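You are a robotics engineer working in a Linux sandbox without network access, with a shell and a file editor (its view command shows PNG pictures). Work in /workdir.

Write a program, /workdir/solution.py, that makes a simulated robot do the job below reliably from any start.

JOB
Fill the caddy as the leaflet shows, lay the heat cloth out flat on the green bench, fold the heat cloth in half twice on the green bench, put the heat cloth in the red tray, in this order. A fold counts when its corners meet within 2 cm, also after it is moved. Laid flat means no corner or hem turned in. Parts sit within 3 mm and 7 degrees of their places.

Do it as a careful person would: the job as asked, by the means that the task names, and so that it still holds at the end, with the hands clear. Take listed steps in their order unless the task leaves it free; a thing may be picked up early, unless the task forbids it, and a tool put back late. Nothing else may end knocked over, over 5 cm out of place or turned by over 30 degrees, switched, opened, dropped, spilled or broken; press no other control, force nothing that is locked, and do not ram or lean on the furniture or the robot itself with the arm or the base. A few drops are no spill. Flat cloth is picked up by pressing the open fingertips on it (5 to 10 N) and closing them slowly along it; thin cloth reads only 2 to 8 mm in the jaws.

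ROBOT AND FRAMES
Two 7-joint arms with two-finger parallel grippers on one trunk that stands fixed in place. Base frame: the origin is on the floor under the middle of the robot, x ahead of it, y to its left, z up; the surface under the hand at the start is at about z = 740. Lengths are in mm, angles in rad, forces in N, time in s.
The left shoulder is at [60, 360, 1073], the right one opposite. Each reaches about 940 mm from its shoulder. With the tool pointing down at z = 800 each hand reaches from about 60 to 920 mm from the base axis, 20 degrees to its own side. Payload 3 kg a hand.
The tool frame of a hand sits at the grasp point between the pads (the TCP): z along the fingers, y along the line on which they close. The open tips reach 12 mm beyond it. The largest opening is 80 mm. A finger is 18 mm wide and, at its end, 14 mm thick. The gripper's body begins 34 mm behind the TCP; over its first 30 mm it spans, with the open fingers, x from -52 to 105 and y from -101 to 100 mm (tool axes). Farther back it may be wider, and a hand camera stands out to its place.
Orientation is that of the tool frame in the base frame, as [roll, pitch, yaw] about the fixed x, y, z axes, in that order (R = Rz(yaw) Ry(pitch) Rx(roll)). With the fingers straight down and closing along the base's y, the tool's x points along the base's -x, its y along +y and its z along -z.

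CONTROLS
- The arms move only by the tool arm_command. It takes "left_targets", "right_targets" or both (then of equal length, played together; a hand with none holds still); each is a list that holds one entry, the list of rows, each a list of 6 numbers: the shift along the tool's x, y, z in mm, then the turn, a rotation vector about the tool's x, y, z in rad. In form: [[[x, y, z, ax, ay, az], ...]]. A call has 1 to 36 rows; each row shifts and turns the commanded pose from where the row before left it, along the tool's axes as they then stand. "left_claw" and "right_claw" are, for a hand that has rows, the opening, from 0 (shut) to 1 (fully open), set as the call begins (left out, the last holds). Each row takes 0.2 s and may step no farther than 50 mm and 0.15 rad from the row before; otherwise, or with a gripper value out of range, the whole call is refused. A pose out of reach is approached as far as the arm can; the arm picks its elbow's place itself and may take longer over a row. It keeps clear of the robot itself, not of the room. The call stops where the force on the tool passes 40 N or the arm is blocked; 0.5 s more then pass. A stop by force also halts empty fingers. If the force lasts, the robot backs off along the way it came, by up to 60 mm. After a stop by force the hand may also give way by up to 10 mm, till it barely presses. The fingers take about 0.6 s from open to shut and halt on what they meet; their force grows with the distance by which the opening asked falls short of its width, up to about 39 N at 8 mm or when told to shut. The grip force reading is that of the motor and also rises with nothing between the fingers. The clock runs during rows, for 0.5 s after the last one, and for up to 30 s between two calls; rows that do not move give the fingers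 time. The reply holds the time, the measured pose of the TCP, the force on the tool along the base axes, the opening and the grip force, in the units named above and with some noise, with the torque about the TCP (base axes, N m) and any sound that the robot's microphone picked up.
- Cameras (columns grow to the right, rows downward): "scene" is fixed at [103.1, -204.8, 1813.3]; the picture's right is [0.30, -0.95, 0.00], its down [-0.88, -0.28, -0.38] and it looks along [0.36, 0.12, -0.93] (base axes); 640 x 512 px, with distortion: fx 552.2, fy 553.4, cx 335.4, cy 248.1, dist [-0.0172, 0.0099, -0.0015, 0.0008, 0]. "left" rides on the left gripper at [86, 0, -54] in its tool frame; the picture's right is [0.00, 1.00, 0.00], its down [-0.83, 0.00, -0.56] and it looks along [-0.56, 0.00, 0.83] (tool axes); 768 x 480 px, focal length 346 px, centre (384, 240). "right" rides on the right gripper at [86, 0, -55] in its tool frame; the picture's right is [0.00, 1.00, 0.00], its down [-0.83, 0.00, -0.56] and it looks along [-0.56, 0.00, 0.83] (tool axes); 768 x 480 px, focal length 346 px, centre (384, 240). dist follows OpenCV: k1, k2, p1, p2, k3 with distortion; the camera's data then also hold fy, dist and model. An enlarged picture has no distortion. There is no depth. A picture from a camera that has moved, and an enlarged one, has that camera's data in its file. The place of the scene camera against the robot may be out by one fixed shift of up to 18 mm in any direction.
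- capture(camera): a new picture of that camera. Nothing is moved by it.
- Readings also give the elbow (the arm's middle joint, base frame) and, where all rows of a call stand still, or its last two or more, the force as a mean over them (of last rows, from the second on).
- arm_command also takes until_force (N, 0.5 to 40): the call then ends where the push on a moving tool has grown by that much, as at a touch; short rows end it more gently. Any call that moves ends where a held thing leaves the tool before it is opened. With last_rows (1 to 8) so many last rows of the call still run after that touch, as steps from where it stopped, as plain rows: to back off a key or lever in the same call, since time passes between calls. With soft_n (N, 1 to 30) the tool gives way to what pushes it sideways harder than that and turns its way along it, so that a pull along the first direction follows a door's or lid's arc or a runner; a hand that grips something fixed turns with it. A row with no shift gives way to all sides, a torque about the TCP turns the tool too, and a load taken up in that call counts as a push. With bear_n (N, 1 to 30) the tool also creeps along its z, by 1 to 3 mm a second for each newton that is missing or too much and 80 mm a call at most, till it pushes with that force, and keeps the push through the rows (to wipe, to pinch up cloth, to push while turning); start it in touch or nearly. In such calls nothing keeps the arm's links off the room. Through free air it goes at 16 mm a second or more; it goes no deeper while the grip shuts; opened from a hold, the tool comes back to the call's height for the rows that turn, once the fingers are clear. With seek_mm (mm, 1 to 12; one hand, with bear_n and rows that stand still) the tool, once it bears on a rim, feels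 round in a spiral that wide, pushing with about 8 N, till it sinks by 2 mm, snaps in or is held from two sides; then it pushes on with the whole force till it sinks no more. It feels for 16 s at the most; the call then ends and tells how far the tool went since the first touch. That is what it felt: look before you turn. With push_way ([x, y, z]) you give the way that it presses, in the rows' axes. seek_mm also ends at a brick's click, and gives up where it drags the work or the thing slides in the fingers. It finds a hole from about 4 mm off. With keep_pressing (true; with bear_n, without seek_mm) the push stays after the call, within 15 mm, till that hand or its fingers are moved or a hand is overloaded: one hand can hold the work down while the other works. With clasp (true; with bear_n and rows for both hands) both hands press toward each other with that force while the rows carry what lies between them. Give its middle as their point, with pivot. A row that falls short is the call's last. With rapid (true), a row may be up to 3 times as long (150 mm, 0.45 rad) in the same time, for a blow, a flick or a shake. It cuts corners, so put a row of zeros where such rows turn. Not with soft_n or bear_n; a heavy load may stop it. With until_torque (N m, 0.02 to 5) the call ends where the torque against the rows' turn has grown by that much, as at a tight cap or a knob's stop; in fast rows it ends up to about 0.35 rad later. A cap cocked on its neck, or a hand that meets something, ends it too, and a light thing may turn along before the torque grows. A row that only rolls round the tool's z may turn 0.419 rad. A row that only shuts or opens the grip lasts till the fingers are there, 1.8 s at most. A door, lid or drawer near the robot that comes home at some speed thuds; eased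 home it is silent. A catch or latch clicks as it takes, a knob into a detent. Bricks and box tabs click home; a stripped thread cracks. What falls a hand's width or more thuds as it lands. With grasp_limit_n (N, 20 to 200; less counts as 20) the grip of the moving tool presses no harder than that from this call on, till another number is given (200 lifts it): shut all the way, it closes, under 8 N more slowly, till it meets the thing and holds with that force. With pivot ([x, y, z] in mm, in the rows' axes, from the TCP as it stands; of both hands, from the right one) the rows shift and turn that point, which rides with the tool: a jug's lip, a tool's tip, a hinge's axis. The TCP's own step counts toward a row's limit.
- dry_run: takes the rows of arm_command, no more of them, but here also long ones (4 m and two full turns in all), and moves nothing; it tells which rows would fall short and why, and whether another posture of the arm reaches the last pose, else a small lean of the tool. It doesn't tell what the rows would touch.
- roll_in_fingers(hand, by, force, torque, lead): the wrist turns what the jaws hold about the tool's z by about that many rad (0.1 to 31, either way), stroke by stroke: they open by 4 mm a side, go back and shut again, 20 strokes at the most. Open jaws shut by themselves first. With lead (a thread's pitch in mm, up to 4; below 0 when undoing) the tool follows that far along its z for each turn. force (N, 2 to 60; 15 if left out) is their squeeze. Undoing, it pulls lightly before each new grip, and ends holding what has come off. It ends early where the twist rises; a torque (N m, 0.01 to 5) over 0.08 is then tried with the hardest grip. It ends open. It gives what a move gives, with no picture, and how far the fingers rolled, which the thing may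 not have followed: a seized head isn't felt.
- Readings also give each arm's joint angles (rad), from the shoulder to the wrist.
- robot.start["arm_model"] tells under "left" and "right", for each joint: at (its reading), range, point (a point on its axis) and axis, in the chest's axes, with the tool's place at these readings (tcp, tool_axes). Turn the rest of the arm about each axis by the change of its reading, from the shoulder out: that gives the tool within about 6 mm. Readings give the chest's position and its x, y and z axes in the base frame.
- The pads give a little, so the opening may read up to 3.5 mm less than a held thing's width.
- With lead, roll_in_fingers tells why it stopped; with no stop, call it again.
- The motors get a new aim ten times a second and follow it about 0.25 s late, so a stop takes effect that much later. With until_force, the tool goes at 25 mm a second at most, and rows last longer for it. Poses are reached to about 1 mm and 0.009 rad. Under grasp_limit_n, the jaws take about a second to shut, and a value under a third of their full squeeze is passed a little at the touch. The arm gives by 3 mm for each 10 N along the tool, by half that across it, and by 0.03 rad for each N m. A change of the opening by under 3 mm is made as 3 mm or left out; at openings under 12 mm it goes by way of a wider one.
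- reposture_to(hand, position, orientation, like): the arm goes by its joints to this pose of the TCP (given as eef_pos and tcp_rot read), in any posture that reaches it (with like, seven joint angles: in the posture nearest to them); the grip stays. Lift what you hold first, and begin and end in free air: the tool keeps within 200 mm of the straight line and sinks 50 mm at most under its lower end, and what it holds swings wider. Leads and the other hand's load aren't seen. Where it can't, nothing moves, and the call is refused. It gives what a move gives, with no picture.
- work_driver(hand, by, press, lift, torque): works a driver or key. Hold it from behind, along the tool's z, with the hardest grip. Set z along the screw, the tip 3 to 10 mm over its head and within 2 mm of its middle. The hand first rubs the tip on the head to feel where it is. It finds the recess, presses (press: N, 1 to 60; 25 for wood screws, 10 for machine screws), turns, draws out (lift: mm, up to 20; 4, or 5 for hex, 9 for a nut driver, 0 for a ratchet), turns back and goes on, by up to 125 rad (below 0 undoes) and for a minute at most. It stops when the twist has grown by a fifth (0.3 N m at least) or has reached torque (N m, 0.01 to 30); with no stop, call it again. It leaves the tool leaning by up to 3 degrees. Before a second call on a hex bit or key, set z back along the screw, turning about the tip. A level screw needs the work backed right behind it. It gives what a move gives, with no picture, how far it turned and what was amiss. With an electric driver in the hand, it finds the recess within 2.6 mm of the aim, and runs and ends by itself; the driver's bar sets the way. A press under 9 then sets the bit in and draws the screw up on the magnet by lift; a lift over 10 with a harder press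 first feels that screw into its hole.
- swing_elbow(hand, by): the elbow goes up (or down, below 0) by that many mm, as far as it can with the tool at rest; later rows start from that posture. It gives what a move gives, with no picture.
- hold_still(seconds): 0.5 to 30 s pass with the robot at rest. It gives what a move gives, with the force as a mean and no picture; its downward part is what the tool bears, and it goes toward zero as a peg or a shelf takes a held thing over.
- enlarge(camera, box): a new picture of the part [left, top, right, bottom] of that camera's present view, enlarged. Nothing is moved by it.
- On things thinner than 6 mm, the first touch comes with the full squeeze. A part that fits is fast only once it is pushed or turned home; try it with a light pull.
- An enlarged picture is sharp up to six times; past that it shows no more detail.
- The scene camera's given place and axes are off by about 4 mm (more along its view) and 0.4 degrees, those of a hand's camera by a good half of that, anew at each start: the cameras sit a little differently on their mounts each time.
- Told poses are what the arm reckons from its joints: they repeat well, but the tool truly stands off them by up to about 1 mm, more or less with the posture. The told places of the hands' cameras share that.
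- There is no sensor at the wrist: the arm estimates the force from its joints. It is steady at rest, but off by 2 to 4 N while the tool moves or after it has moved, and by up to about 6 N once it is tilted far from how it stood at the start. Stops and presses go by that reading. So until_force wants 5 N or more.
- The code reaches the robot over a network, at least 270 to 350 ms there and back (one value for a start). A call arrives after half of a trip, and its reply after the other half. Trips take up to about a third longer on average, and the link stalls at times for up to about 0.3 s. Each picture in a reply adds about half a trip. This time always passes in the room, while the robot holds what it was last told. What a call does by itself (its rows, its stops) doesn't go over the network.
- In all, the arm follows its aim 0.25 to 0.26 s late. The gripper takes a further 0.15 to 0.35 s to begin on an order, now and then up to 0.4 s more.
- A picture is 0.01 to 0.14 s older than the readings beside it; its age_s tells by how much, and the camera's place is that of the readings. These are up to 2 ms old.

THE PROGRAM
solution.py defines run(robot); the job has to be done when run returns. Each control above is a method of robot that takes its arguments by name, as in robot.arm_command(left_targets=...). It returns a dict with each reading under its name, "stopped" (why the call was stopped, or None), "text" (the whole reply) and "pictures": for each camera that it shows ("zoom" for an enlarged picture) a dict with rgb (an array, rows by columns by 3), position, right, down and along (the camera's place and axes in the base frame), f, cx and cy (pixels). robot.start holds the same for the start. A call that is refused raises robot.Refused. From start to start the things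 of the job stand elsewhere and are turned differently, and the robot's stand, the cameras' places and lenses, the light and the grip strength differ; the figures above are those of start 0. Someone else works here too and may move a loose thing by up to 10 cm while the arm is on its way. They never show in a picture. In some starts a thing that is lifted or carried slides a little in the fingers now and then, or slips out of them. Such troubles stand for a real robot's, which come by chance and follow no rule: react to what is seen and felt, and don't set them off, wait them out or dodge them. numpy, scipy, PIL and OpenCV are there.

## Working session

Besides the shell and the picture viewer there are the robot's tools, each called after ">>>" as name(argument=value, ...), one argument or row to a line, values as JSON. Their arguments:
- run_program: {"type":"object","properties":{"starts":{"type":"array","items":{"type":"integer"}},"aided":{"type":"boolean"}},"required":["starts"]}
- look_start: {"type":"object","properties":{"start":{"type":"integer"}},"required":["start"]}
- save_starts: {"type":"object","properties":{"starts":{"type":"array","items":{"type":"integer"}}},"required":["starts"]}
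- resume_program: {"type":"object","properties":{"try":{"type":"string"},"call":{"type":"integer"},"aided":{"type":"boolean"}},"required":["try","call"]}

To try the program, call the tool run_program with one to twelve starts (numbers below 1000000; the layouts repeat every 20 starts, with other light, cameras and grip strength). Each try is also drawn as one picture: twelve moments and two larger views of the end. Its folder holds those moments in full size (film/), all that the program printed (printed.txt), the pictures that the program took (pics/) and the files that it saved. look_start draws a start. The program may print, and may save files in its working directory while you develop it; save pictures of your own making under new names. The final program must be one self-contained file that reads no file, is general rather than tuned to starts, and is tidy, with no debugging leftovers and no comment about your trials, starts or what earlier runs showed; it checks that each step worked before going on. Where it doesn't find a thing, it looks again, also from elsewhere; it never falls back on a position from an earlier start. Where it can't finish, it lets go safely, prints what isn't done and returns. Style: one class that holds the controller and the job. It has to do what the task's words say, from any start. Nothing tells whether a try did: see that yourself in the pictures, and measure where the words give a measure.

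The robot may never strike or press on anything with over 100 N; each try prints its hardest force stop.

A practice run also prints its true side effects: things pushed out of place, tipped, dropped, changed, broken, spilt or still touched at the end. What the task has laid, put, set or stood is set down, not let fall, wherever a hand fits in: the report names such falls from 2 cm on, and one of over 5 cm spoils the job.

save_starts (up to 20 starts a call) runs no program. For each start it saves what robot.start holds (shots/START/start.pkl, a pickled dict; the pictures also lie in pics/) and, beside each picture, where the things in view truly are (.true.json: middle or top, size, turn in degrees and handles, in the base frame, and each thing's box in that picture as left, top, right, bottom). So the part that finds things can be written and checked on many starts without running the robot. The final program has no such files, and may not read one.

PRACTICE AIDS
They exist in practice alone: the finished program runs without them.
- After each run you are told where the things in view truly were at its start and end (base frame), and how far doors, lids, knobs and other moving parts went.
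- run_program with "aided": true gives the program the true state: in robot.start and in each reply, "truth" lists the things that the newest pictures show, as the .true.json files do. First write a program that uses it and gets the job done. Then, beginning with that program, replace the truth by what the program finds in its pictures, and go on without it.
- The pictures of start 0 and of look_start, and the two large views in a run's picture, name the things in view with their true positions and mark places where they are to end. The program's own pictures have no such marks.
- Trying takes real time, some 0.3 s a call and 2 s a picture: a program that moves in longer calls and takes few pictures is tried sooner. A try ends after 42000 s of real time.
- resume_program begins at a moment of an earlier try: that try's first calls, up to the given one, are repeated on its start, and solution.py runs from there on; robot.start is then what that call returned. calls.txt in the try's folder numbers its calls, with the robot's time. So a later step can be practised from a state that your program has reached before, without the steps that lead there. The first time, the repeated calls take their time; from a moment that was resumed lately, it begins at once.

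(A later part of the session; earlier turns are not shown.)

```bash
cd /workdir && cat src/60_cloth.py
```

```text
    # ------------------------------------------------------------ handling the cloth

    def free_room(self, cells):
        """How far places are from the things on the bench and from its edge."""
        return np.minimum(self.room_at(cells), -gap(self.bench, cells))

    def spot_cloth(self):
        """The rough place of the cloth, from wide views."""
        cells = grid((150, -700), (1000, 700), 5)
        views = [self.look_from(place, 1230) for place in ((520, 150), (520, -80))]
        for view, thing in product(views, self.things()):
            hide(view, thing)
        mask = largest(heap(views, cells) & (gap(self.bench, cells) < -10))
        return cells[mask].mean(0) if mask.any() else self.tray[:2]

    def see_tray(self):
        """Measure the tray's place again, with the right camera."""
        views = [self.look_from(self.tray[:2] + shift, 1230, hand='right') for shift in ((30, 250), (30, 0))]
        self.cameras['right'].cast = views[0].cast = views[1].cast = colour_cast(views)
        self.tray = find_tray(views, find_bench(views))

    def align_camera(self, hand):
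        """Correct the place of a hand's camera, by looking down at the bench both ways round."""
        place = (SHOULDERS[hand][:2] + (420, 0)) * (1, 0.45)
        yaw = bearing(place - SHOULDERS[hand][:2])
        views = [self.look_from(place, 1230, 34, yaw + turn, hand=hand) for turn in (90, -90)]
        shift = mounting_shift(views, grid(place - 300, place + 300, 1.5))
        self.note('aligned', hand, shift)
        self.cameras[hand].error[:2] += shift

    def see_cloth(self, place):
        """The cloth from three places above it. Follows it if it is not where it was expected."""
        for _ in range(4):
            hand, yaw = ('left', 70) if norm(place - self.tray[:2]) > 170 else ('right', -70)
            views = [self.look_from(place + turned(offset, yaw), 1230, pitch, yaw, at(place, BENCH), 255, hand)
                     for *offset, pitch in ((150, -115, 46), (150, 115, 46), (20, 0, 34))]
            for view, thing in product(views, self.things()):
                hide(view, thing)
            cells = grid(place - 260, place + 260, 1.25)
            cloth = find_cloth(views, cells, gap(self.bench, cells) < -3)
            self.note('cloth', cloth and (cloth.centre, cloth.share))
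            if cloth is None:
                place = self.spot_cloth()
                continue
            cloth.views = views
            middle = (cloth.outline.min(0) + cloth.outline.max(0)) / 2
            if norm(middle - place) < 20 or norm(cloth.outline - place).max() < 250:
                break
            place = middle
        if cloth is None:
            raise Unfinished('the cloth was not found')
        return cloth

    def has_cloth(self, hand):
        return 0.9 < self.width(hand) < 13

    def approach(self, plans):
        """Bring the open hands over the pinches of the first plan that the arms can follow, and give it."""
        for hand in SHOULDERS:
            self.park(hand)
        for plan in plans:
            paths = {hand: self.way(hand, self.pose(hand), raised(pose, 880), 960) for hand, pose in plan.poses.items()}
            onward = getattr(plan, 'paths', plan.poses)
            if hands_apart(self.steps(paths, 40)) and self.can_follow(
                    {hand: np.vstack([paths[hand], pose, onward[hand]]) for hand, pose in plan.poses.items()}):
                if self.move(paths, opening={hand: pinch.opening for hand, pinch in plan.pinches.items()}, rest=1):
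                    return plan
                for hand in SHOULDERS:
                    self.park(hand)
        return None

    def touch(self, poses, heights):
        """Lower hands over the cloth's heights to their poses on the bench, the last bit slowly."""
        def above(rises):
            return {hand: [pose + (0, 0, rise, 0, 0, 0) for rise in rises(hand)] for hand, pose in poses.items()}

        if not self.move(above(lambda hand: [8 + heights[hand]]), step=15):
            return False
        self.move(above(lambda hand: [4, 2.8, 1.8, 0.8, 0, -0.6, -1.2]), step=4, until_force=25)
        return True

    def pinch(self, poses, heights, force=7):
        """Raise a ridge of cloth between the pressed fingertips, ease off and shut them on it.

        Gives the hands that then hold it.
        """
        if not self.touch(poses, heights):
            return []
        self.grip(poses, None, rows=3, bear_n=force)
        pressed = {hand: self.pose(hand) for hand in poses}
        self.grip(poses, np.clip(0.42 * min(map(self.width, poses)), 14, 20), rows=2, bear_n=force)
        rise = 2.0 if self.readings['stopped'] else 2 + 0.3 * force  # a stop takes the give out of the arms
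        self.move({hand: pose + (0, 0, rise, 0, 0, 0) for hand, pose in pressed.items()}, step=4, rest=2)
        self.shut(poses)
        return [hand for hand in poses if self.has_cloth(hand)]

    def shut(self, hands):
        """Shut the fingers. Those that halt with little force get a new start."""
        for last in (False, False, True):
            self.grip(hands, 0, rows=2)
            self.note('pinch', [(h, self.pose(h)[2].round(1), self.width(h), self.readings[h + '_finger_force']) for h in hands])
            hands = [hand for hand in hands if self.readings[hand + '_finger_force'] < 9]
            if last or not hands:
                break
            self.grip(hands, 13, rows=2)

    def undo_pinch(self, poses, opening):
        """Open the fingers and lift them a little. A ridge that they held is drawn flat again."""
        holding = {hand: pose for hand, pose in poses.items() if self.has_cloth(hand)}
        if holding:
            self.grip(holding, 14, rows=2)
            self.touch(holding, dict.fromkeys(holding, 0))
            self.grip(holding, None, rows=3, bear_n=7)
            self.grip(holding, opening, rows=2, bear_n=7)
        self.move({hand: self.pose(hand) + (0, 0, 20, 0, 0, 0) for hand in poses}, step=6)
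        self.grip(poses, opening, rows=3)

    def release(self, hands, opening=36):
        """Let go of the cloth and rise from it slowly."""
        self.grip(hands, opening, rows=2)
        self.rise(hands)

    def rise(self, hands):
        self.move({hand: [self.pose(hand) + (0, 0, 15, 0, 0, 0)] for hand in hands}, step=5)
        self.move({hand: [raised(self.pose(hand), 900)] for hand in hands}, step=22)

    def line(self):
        """The middle between the hands, the direction square to the line that joins them, and their distance."""
        left, right = self.pose('left'), self.pose('right')
        return (left + right)[:2] / 2, wrap(bearing(left - right) - 90), norm((left - right)[:2])

    def swing(self, stations, **options):
        """Lead both hands, facing each other, through stations (x, y, height, direction, distance)."""
        middle, angle, span = self.line()
        stations = np.vstack([np.r_[middle, self.pose('left')[2], angle, span], stations])
        paths = {hand: [] for hand in SHOULDERS}
        for index, (start, end) in enumerate(zip(stations, stations[1:])):
            count = int(max(norm(end[:3] - start[:3]) / 90, abs(end[3] - start[3]) / 15)) + 1
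            for share in np.arange(1, count + 1) / count:
                for hand, pose in facing(start + (end - start) * share).items():
                    if index == 0:
                        pose[3:] += (1 - share) * (self.pose(hand) - facing(start)[hand])[3:]
                    paths[hand].append(pose)
        return self.move(paths, **options)

    def lay_with_both(self, way, flip):
        """Lift the cloth by two points, stretch it, and lay it on the work square along a way (1 or -1)."""
        middle, angle, span = self.line()
        span = min(span, max(span - 20, 150))
        if not self.move({hand: raised(self.pose(hand), max(860, self.pose(hand)[2])) for hand in SHOULDERS}, step=22):
            return
        x, y, turn = self.square
        self.swing([(*(middle + (x, y)) / 2, 1050, angle, span), (x, y, HANG, turn, span)], rest=1)
        self.note('hanging', self.line(), [(self.width(h), self.force(h)) for h in SHOULDERS])
        if not all(map(self.has_cloth, SHOULDERS)):
            return
        loose = self.swing([(x, y, HANG, turn, CLOTH - 2 * INSET + 8)], step=2.5, until_force=6)
        span = self.line()[2] - (0 if loose else 12)
        self.note('taut', span, [(self.width(h), self.force(h)) for h in SHOULDERS])
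        if not all(map(self.has_cloth, SHOULDERS)):
            return
        ahead = heading(turn) * way
        hem = across(ahead) * np.linspace(-CLOTH / 2, CLOTH / 2, 11)[:, None]
        for reach in range(125 if flip else 147, 0, -12):
            end = self.square[:2] + ahead * reach
            run = next((run for run in range(380, 330, -10) if self.room_at(end - ahead * run + hem).min() > 5), 330)
            paths = {hand: laying_path(hand, pose[:2], pose[3], -ahead * run, 1075, self.obstacles())
                     for hand, pose in facing((*end, HANG, turn, span)).items()}
            if all(path is not None for path in paths.values()):
                self.note('lay', way, reach, run)
                if self.swing([(*(end - ahead * run), HANG - 15, turn, span)], step=30):
                    self.lay(paths)
                return

    def lay(self, paths):
        """Let the hanging cloth come to rest at the start of the paths, lay it down along them, and let go."""
        if (self.move({hand: path[0] for hand, path in paths.items()}, step=30, rest=3)
                and self.move({hand: path[1:-1] for hand, path in paths.items()})):
            self.move({hand: path[-1] for hand, path in paths.items()}, step=10)
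            self.note('laid', [self.width(h) for h in paths])
            self.release(list(paths))

    def lay_with_one(self, hand):
        """Lift the cloth by one point and lay it along a diagonal of the work square."""
        self.park(OTHER[hand])
        side, now = 1 if hand == 'left' else -1, self.pose(hand)
        paths = (laying_path(hand, self.square[:2] + heading(angle) * reach, angle, -400 * heading(angle), 1200, self.obstacles())
                 for reach in range(190, 0, -15) for angle in self.square[2] + side * np.array([45, -45]))
        path = next((path for path in paths if path is not None), None)
        if path is None:
            raise Unfinished('there is no room to lay the cloth out')
        self.move({hand: raised(now, max(860, now[2]))}, step=22)
        self.move({hand: [air_pose(hand, (now[:2] + self.square[:2]) / 2, 1100, now[3]),
                          air_pose(hand, self.square[:2], 1200, path[0, 3])]})
        self.lay({hand: path})

    def put_cloth_down(self):
        """If the cloth is still held, lay it out with one hand."""
        holding = list(filter(self.has_cloth, SHOULDERS))
        if holding:
            self.grip(holding[1:] or [OTHER[holding[0]]], 50, rows=2)
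            self.lay_with_one(holding[0])

    def rub(self, cloth, spots, way, pinned):
        """Lead shut fingertips along a track over the cloth."""
        plan = self.approach(rubbing_plans(cloth, spots, way, pinned, self.obstacles()))
        if plan is None:
            return
        self.show(cloth, plan, 'rub')
        if self.touch(plan.poses, dict.fromkeys(plan.poses, 4)):
            self.move({plan.hand: plan.track}, step=6)
        self.rise(plan.poses)
        self.note('rubbed', self.truth())
        return plan

    def relay(self, cloth, holds, flip=False):
        """Take the cloth by one or two of its holds and lay it out, turned over if asked.

        Gives the pinches by which it was held, or None if it was left as it lay, since one missed.
        """
        for hold in holds:
            hold.worth *= 0.6 ** sum(norm(hold.place - spot) < 45 for spot in self.avoided)
        plan = self.approach(spreading_plans(cloth, holds, self.obstacles()))
        if plan is None:
            raise Unfinished('the cloth is out of reach')
        self.show(cloth, plan, ('FLIP ' if flip else '') + ' '.join(f'{p.kind[:2]}{p.worth:.1f}' for h, p in sorted(plan.pinches.items())))
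        self.note('kinds', {hand: pinch.kind for hand, pinch in plan.pinches.items()})
        hands = self.pinch(plan.poses, {hand: 0.6 * height_near(cloth, pose[:2], 25) for hand, pose in plan.poses.items()})
        if len(hands) < len(plan.poses) and not (hands and len(self.avoided) > 3):
            self.avoided += [pinch.place for hand, pinch in plan.pinches.items() if hand not in hands]
            self.undo_pinch(plan.poses, 36)
            self.rise(plan.poses)
            return None
        if len(hands) == 2:
            middle, angle, _ = self.line()
            self.lay_with_both(1 if ((middle - cloth.centre) @ heading(angle) > 0) != flip else -1, flip)
        self.put_cloth_down()
        self.avoided = [self.pose(hand)[:2] for hand in hands if plan.pinches[hand].kind == 'hem']
        return plan.pinches

    def unfold(self, cloth, outward):
        """Open a fold that went wrong, by the top layer's corners that lie in a direction."""
        self.make_room()
        self.relay(cloth, [hold for hold in find_holds(cloth) if (hold.place - cloth.centre) @ heading(outward) > 55])

    def spread_cloth(self, rounds=30):
        """Lay the cloth out and rub it smooth till it lies flat.

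        It is held by ever better holds, and at last by two corners. What rubbing does not open then
        is turned in underneath; for that the cloth is laid the other side up.
        """
        def tries(flaw):
            return sum(norm(flaw.place - old.place) < 30 and flaw.way @ old.way > 0.5
                       and max(flaw.lack, flaw.height) > 0.7 * max(old.lack, old.height) for old in rubbed)

        place, rubbed, hung = self.spot_cloth(), [], 0
        for _ in range(rounds):
            cloth = self.see_cloth(place)
            place, flaws = cloth.centre, find_flaws(cloth)
            self.note('flaws', [(f.place.round(), round(f.lack), round(f.height), round(f.thickness), 'T' * bool(f.tent), tries(f)) for f in flaws])
            nearly = cloth.share > 0.8 and all(flaw.lack < 75 for flaw in flaws)
            flaw = min(flaws, key=tries, default=None)
            if nearly and flaw and tries(flaw) < 2 and len(rubbed) < 6 and (hung or all(each.lack < 20 for each in flaws)):
                self.rub(cloth, smoothing(flaw, tries(flaw)), flaw.way, pinned=True)
                rubbed.append(flaw)
            elif nearly and all(flaw.lack < 13 and flaw.height < 20 for flaw in flaws):
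                self.show(cloth, None, 'FLAT')
                return cloth
            else:
                flip = nearly and hung > 0 and (hung > 1 or max(flaws, key=lambda flaw: flaw.lack).height < 12)
                pinches = self.relay(cloth, find_holds(cloth), flip)
                if pinches:
                    wide = len(pinches) == 2 and norm(pinches['left'].place - pinches['right'].place) > 265
                    place, rubbed, hung = self.square[:2], [], 1 if flip else hung + (wide or nearly)
        raise Unfinished('the cloth could not be laid flat')
```

```bash
cd /workdir && cat src/40_control.py src/20_hand.py
```

```text
class Unfinished(Exception):
    """A step of the job could not be done."""


class Job:
    """The controller of both arms, and the job that it does with them."""

    def __init__(self, robot):
        self.robot = robot
        self.readings = robot.hold_still(seconds=0.5)
        self.cameras = {hand: self.camera_on(hand) for hand in SHOULDERS}
        self.parking = {'left': tool_pose((400, 330), 1080, -40), 'right': tool_pose((400, -350), 1080, 20)}
        self.bench = self.leaflet = self.tray = self.tray_home = self.caddy = self.covered = self.square = None
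        self.loose = []    # parts that stand on the bench
        self.seated = []   # parts that stand in the caddy
        self.failures = []  # poses of parts, and of the tool, at which a part could not be taken
        self.avoided = []  # places at which a pinch caught no cloth, or did no good

    # ------------------------------------------------------------ moving

    def pose(self, hand):
        """The tool's pose, with its yaw counted on through the turns that the wrist has made."""
        turn = Rotation.from_euler('xyz', self.readings[hand + '_tcp_rot']) * DOWN.inv()
        pose = np.r_[self.readings[hand + '_eef_pos'], turn.as_euler('ZYX', degrees=True)]
        twist = np.degrees(self.readings[hand + '_joint angles'][6]) * (1 if hand == 'left' else -1)
        rough = bearing(wrist_offset(hand, pose)) + twist
        pose[3] = rough + wrap(pose[3] - rough)
        return pose

    def width(self, hand):
        return self.readings[hand + '_gripper_width']

    def force(self, hand):
        return np.array(self.readings[hand + '_wrist_force'])

    def steps(self, paths, step):
        """The hands' common way through their paths, as poses by row and hand. All end together."""
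        ways = [np.vstack([self.pose(hand), path]) for hand, path in paths.items()]
        corners = np.stack([np.pad(way, ((max(map(len, ways)) - len(way), 0), (0, 0)), 'edge') for way in ways], 1)
        poses = [corners[0]]
        for start, end in zip(corners, corners[1:]):
            turn = (orientation(start).inv() * orientation(start + (end - start) / 100)).magnitude() * 100
            count = max(norm(end[:, :3] - start[:, :3]).max() / step, turn.max() / 0.14, 0.5)
            poses.extend(np.linspace(start, end, int(np.ceil(count)) + 1)[1:])
        return np.array(poses)

    def move(self, paths, step=48.0, opening=None, rest=0, **options):
        """Lead each hand through its pose or list of poses. False if stopped or left short."""
        poses = self.steps(paths, step)
        poses = np.concatenate([poses] + [poses[-1:]] * rest)
        for first in range(0, len(poses) - 1, 36):
            command = dict(options)
            for index, hand in enumerate(paths):
                command[hand + '_targets'] = [rows_between(poses[first:first + 37, index])]
                if opening is not None:
                    command[hand + '_claw'] = (opening[hand] if isinstance(opening, dict) else opening) / 80
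            self.readings = self.robot.arm_command(**command)
            goals = poses[first:first + 37][-1]
            missed = max(norm(self.pose(hand)[:3] - goal[:3]) for hand, goal in zip(paths, goals))
            if self.readings['stopped'] or missed > 12:
                return False
        return True

    def grip(self, hands, opening, rows=1, **options):
        """Set the opening of hands that stand still, or with None keep it."""
        for hand in hands:
            options[hand + '_targets'] = [[[0.0] * 6] * rows]
            if opening is not None:
                options[hand + '_claw'] = opening / 80
        self.readings = self.robot.arm_command(**options)

    def can_follow(self, paths):
        """Whether the arms can go along these paths from where they are."""
        poses = self.steps(paths, 48.0)
        poses = poses[np.unique(np.linspace(0, len(poses) - 1, 37).astype(int))]
        rows = {hand + '_targets': [rows_between(poses[:, index])] for index, hand in enumerate(paths)}
        try:
            return 'every row is in reach' in self.robot.dry_run(**rows)['text']
        except self.robot.Refused:
            return False

    def way(self, hand, start, goal, height):
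        """Poses that lead up to a height at least, across within reach, and down to a goal."""
        def slow_climb(pose, top):  # among the things on the bench the rows are short
            return [raised(pose, level) for level in np.arange(pose[2] + 22, min(top - 10, 930), 22)]

        ends = raised([start, goal], 0)
        ends[:, 2] = np.maximum([start[2], goal[2]], height)
        count = 2 + int(max(norm(ends[1, :3] - ends[0, :3]) / 44, np.abs(ends[1, 3:] - ends[0, 3:]).sum() / 7.8))
        level = within_reach(hand, np.linspace(*ends, count))
        if self.leaflet is not None and height < LEAFLET_TOP + 40:
            if clearance(level, 60, leaflet_points(self.leaflet)).min() < 15:
                return self.way(hand, start, goal, height + 30)
        return np.vstack(slow_climb(start, ends[0, 2]) + [level] + slow_climb(goal, ends[1, 2])[::-1] + [goal])

    def travel(self, hand, goal, height, opening=None):
        """Go to a pose over the top of things, and come to rest there."""
        return self.move({hand: self.way(hand, self.pose(hand), goal, height)}, opening=opening, rest=1)

    def reach(self, hand, goal, height, opening=None):
        """Travel with an empty hand; where the arm jams, give it its usual posture and try again."""
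        if not self.travel(hand, goal, height, opening):
            self.reset_posture(hand)
            if not self.travel(hand, goal, height, opening):
                raise Unfinished(f'the {hand} hand cannot get to {np.round(goal[:3])}')

    def reset_posture(self, hand):
        self.move({hand: within_reach(hand, raised([self.pose(hand)], max(self.pose(hand)[2], 1090)))})
        home = tool_pose(SHOULDERS[hand] + (400, 0, 0), 1120)
        with suppress(self.robot.Refused):
            self.readings = self.robot.reposture_to(
                hand=hand, position=home[:3].tolist(), orientation=orientation(home).as_euler('xyz').tolist(),
                like=[0.1, 0.0, 0.1, 2.2, 0.0, 1.0, 0.2])

    # ------------------------------------------------------------ looking

    def tool(self, hand):
        return self.pose(hand)[:3], orientation(self.pose(hand))

    def camera_on(self, hand):
        """How a hand's camera sits on its tool."""
        view = make_view(self.robot.capture(camera=hand)['pictures'][hand], self.tool(hand), self.width(hand))
        tcp, turn = self.tool(hand)
        return Record(offset=turn.inv().apply(view.position - tcp), axes=turn.inv().as_matrix() @ view.axes,
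                      focal=view.focal, centre=view.centre, size=np.array(view.rgb.shape[1::-1]),
                      error=np.zeros(6), cast=None)

    def look(self, hand, target=None, half=0.0):
        """A view of a hand's camera: all of it, or enlarged to a half width around a target."""
        camera, (tcp, turn) = self.cameras[hand], self.tool(hand)
        if target is None:
            picture = self.robot.capture(camera=hand)['pictures'][hand]
        else:
            local = (turn.inv().apply(target - tcp) - camera.offset) @ camera.axes
            size = np.minimum(camera.size * half * camera.focal / local[2] / camera.size[1], camera.size / 2)
            middle = np.clip(camera.centre + camera.focal * local[:2] / local[2], size, camera.size - size)
            frame = np.r_[middle - size, middle + size].round().astype(int).tolist()
            picture = self.robot.enlarge(camera=hand, box=frame)['pictures']['zoom']
        view = make_view(picture, (tcp, turn), self.width(hand))
        view.cast = camera.cast
        mount(view, camera.error)
        return view

    def look_from(self, place, height, pitch=34.0, yaw=0.0, target=None, half=0.0, hand='left'):
        """A view with a hand's camera at a place; a pitch of 34 makes it look straight down."""
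        self.park(OTHER[hand])
        pose = pose_with(self.cameras[hand].offset, at(place, height), tool_pose(place, 0, yaw, pitch))
        self.reach(hand, within_reach(hand, pose[None])[0], min(pose[2], 1060), opening=80)
        return self.look(hand, target, half)

    def park(self, hand):
        """Take a hand out of the way; first straight away from the other one, if that is near."""
        pose, away = self.pose(hand), self.pose(hand)[:3] - self.pose(OTHER[hand])[:3]
        if norm(pose[:3] - self.parking[hand][:3]) > 20:
            if norm(away) < 230:
                aside = pose + np.r_[unit(away[:2]) * 100, 0, 0.4 * (OUTWARD[hand] - pose[3]), 0, 0]
                self.travel(hand, raised(aside, max(pose[2], 930)), 930)
            self.reach(hand, self.parking[hand], 1000, opening=80)
            if self.readings[hand + '_elbow'][2] < 1320:
                self.note('swing', hand, self.readings[hand + '_elbow'])
                with suppress(self.robot.Refused):
                    self.readings = self.robot.swing_elbow(hand=hand, by=1400 - self.readings[hand + '_elbow'][2])
                self.note('swung', self.readings[hand + '_elbow'])

    def things(self, but=None):
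        """Points on each thing that rises high above the bench."""
        return ([caddy_points(self.caddy), leaflet_points(self.leaflet)]
                + [part_points(part.name, part.pose) for part in self.loose if part is not but]
                + [part_points(part.name, self.hole_pose(part.hole), HOLE_FLOOR) for part in self.seated])

    def obstacles(self, but=None):
        return np.vstack(self.things(but) + [tray_points(self.tray)])


# ---------------------------------------------------------------- the hand and its ways
# A tool pose is (x, y, z, yaw, pitch, roll). With all angles zero the fingers point down, close
# along y, and the camera is on the robot's side. Pitch leans the wrist away from the camera.

DOWN = Rotation.from_euler('y', 180, degrees=True)
SHOULDERS = {'left': np.array([60.0, 360.0, 1073.0]), 'right': np.array([60.0, -360.0, 1073.0])}
OTHER = {'left': 'right', 'right': 'left'}
WRIST_REACH = (292.0, 768.0)
OUTWARD = {'left': -90.0, 'right': 90.0}  # yaws at which the hands face each other, cameras outward
LEAFLET_TOP = BENCH + 265
CARRY = HOLE_FLOOR + TUBE.height + 28  # height at which the foot of a part clears all others


def orientation(poses):
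    return Rotation.from_euler('ZYX', np.asarray(poses, float)[..., 3:], degrees=True) * DOWN


def tool_pose(place, height, yaw=0.0, pitch=0.0, roll=0.0):
    return np.array([place[0], place[1], height, yaw, pitch, roll], float)


def raised(poses, height):
    poses = np.array(poses, float)
    poses[..., 2] = height
    return poses


def pose_with(point, place, pose):
    """The pose, shifted so that a point of the tool's frame comes to a place."""
    return np.r_[place - orientation(pose).apply(point), pose[3:]]


def rows_between(poses):
    """The rows of a command that leads through the poses."""
    turns = orientation(poses)
    back = turns[:-1].inv()
    return np.hstack([back.apply(np.diff(poses[:, :3], axis=0)), (back * turns[1:]).as_rotvec()]).tolist()


def wrist_offset(hand, poses):
    """From the shoulder to the wrist."""
    return poses[..., :3] - 210 * orientation(poses).apply(UP) - SHOULDERS[hand]


def strain(hand, poses):
    """How far poses go beyond the arm's easy range, in mm of reach or degrees of twist."""
    offset = wrist_offset(hand, poses)
    twist = (poses[..., 3] - bearing(offset.T)) * (1 if hand == 'left' else -1)
    return np.max([WRIST_REACH[0] - norm(offset), norm(offset) - WRIST_REACH[1], -200 - twist, twist - 110], 0)


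def within_reach(hand, poses):
    """The poses, shifted toward or away from the shoulder as far as the arm needs it."""
    offset = wrist_offset(hand, poses)
    low, high = (np.sqrt(np.maximum(limit ** 2 - offset[:, 2] ** 2, 0)) for limit in WRIST_REACH)
    level = norm(offset[:, :2])
    poses = poses.copy()
    poses[:, :2] += unit(offset[:, :2]) * (np.clip(level, low, high) - level)[:, None]
    return poses


def clearance(poses, opening, points, closing=False):
    """For each pose, how near the hand comes to any of the points; negative where it covers one."""
    half, inner = opening / 2, -1e3 if closing else opening / 2
    boxes = np.array([  # spans along the tool's x, sideways from its middle, and behind the TCP
        (-9, 9, inner, half + 14, -12, 6), (-9, 9, inner, half + 17, 6, 12), (-9, 9, inner, half + 21, 12, 17),
        (-10, 10, inner, half + 26, 17, 35), (-21, 21, -1e3, 101, 34, 100), (-27, 27, -1e3, 101, 55, 100),
        (-52, 0, -1e3, 17, 44, 100), (0, 80, -1e3, 17, 69, 100), (75, 106, -1e3, 16, 49, 100),
        (-58, 58, -1e3, 58, 100, 280)], np.float32)
    poses = np.atleast_2d(poses)
    nearest = np.full(len(poses), 60.0)
    for index, (pose, axes) in enumerate(zip(poses, orientation(poses).as_matrix())):
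        local = ((points - pose[:3]) @ axes * (1, 1, -1)).astype(np.float32)
        local[:, 1] = np.abs(local[:, 1])
        local = local[(np.abs(local[:, :2]).max(1) < 150) & (local[:, 2] > -50), None]
        if len(local):
            outside = np.maximum(boxes[:, ::2] - local, local - boxes[:, 1::2])
            nearest[index] = (norm(np.maximum(outside, 0)) + np.minimum(outside.max(-1), 0)).min()
    return nearest


def part_points(name, pose, foot=BENCH):
    """Points on the surface of an upright part."""
    part = PARTS[name]
    rim = placed(ring(part.radius, 16, part.square)[0], pose)
    top = part.height if name in TUBE_COLOURS else part.band[1]
    layers = [at(rim, foot + height) for height in np.arange(top, 20, -9)]
    return np.vstack(layers + [at([pose] * 3, foot + np.linspace(top, part.height, 3))])


def caddy_points(pose):
    return at(placed(grid((-85, -55), (86, 56), 10).reshape(-1, 2), pose), CADDY_TOP)


def leaflet_points(pose):
    points = grid((0, -216), (193, 217), 12).reshape(-1, 2)
    heights = np.interp(points[:, 0], (0, 136, 160, 193), (BENCH + 15, LEAFLET_TOP, LEAFLET_TOP, BENCH + 15))
    return at(placed(points, pose), heights)


def tray_points(pose):
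    return at(placed(ring(115, 80, square=True)[0], pose), BENCH + 30)


def grip_options(name, pose, height, pitch, shift, opening, points):
    """The tool poses within reach that hold a standing part, with the room that each leaves."""
    yaws = pose[2] + np.arange(-450, 451, 90 if PARTS[name].square else 5)
    poses = np.column_stack([at(pose[:2] + heading(yaws) * shift, height), yaws, 0 * yaws + pitch, 0 * yaws])
    strains = np.maximum(strain('left', poses), strain('left', poses + (0, 0, 70, 0, 0, 0)))
    poses, strains = poses[strains < 0], strains[strains < 0]
    room = clearance(poses, opening, points[norm(points[:, :2] - pose[:2]) < 230]) if len(poses) else strains
    return poses, room, 0.02 * np.maximum(strains + 30, 0)


def plan_transfers(name, start, goal, floor, points):
    """Ways to take a part from one pose to another, best first.

    The hand keeps its lean, so that the part stays upright. A deep grip holds best; where neighbours
    leave no room for it, it is higher or off centre, or ends a little above the floor of the hole.
    """
    part = PARTS[name]
    shifts, drops = ((0, -4, 4), (0, 6, 12, 16) if floor > BENCH else (0,)) if part.square else ((0,), (0,))
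    plans = []
    for grip, pitch, shift, drop in product(part.grips, range(-30, 31, 10), shifts, drops):
        base = 0.15 * (grip - part.grips[0]) + max(0.04 * pitch, -0.08 * pitch) + 0.2 * abs(shift) + 0.13 * drop
        if len(plans) >= 8 and base > sorted(plan.cost for plan in plans)[7]:
            continue
        picks, pick_room, pick_cost = grip_options(name, start, BENCH + grip, pitch, shift,
                                                   2 * part.radius + 14, points)
        places, room, cost = grip_options(name, goal, floor + drop + grip, pitch, shift, 2 * part.radius + 3, points)
        pick_cost = pick_cost + 0.06 * np.maximum(12 - pick_room, 0) ** 2 + 1e3 * (pick_room < 2)
        cost = cost + 0.25 * np.maximum(3 - room, 0) ** 2 + 1e3 * (room < -4)
        costs = base + pick_cost[:, None] + cost + 0.003 * np.abs(picks[:, 3:4] - places[:, 3])
        if costs.size and costs.min() < 1e3:
            pick, place = np.unravel_index(costs.argmin(), costs.shape)
            plans.append(Record(pick=picks[pick], place=places[place], shift=shift, drop=drop, cost=costs.min(),
                                room=(pick_room[pick], room[place]), carry=CARRY + grip))
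    return sorted(plans, key=lambda plan: plan.cost)[:8]


def plan_rightings(name, pose, points):
    """Ways to grip a part that lies, best first, each with the pitch at which the hand sets it down.

    A hand that leans far enough can stand the part up; the arm does that best with a lean to its side.
    Otherwise it only takes the part to a better place.
    """
    part = PARTS[name]
    middle, plans = part.band[1] / 2, []
    for turn, pitch, share in product(range(-540, 541, 180), (-27, -14, 0, 15, 30, 50), (0.45, 0.6, 0.75)):
        place = placed((2 * middle * share - middle, 0), pose)
        pick = tool_pose(place, BENCH + 17 - 2 * (pitch == 0), pose[2] + turn, pitch)
        upright = pitch == (-27 if turn % 360 else 50) and 2 * middle * share > 36
        askew = abs(pick[3] - bearing(place - SHOULDERS['left'][:2]) + 60)
        if strain('left', raised([pick] * 2, (pick[2], 960))).max() > 0 or (abs(pitch) > 20 and askew > 80):
            continue
        room = clearance(pick, 2 * part.radius + 16, points)[0]
        if room > 2:
            foot = at(placed((-middle, 0), pose), BENCH + part.radius) if upright else at(place, BENCH)
            plans.append(Record(pick=pick, foot=foot, upright=upright,
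                                pitch=pitch + upright * (90 if turn % 360 else -90),
                                cost=0.1 * abs(2 * middle * share - 65) + 0.02 * askew - min(room, 12) - 8 * upright))
    return sorted(plans, key=lambda plan: plan.cost)[:8]
```

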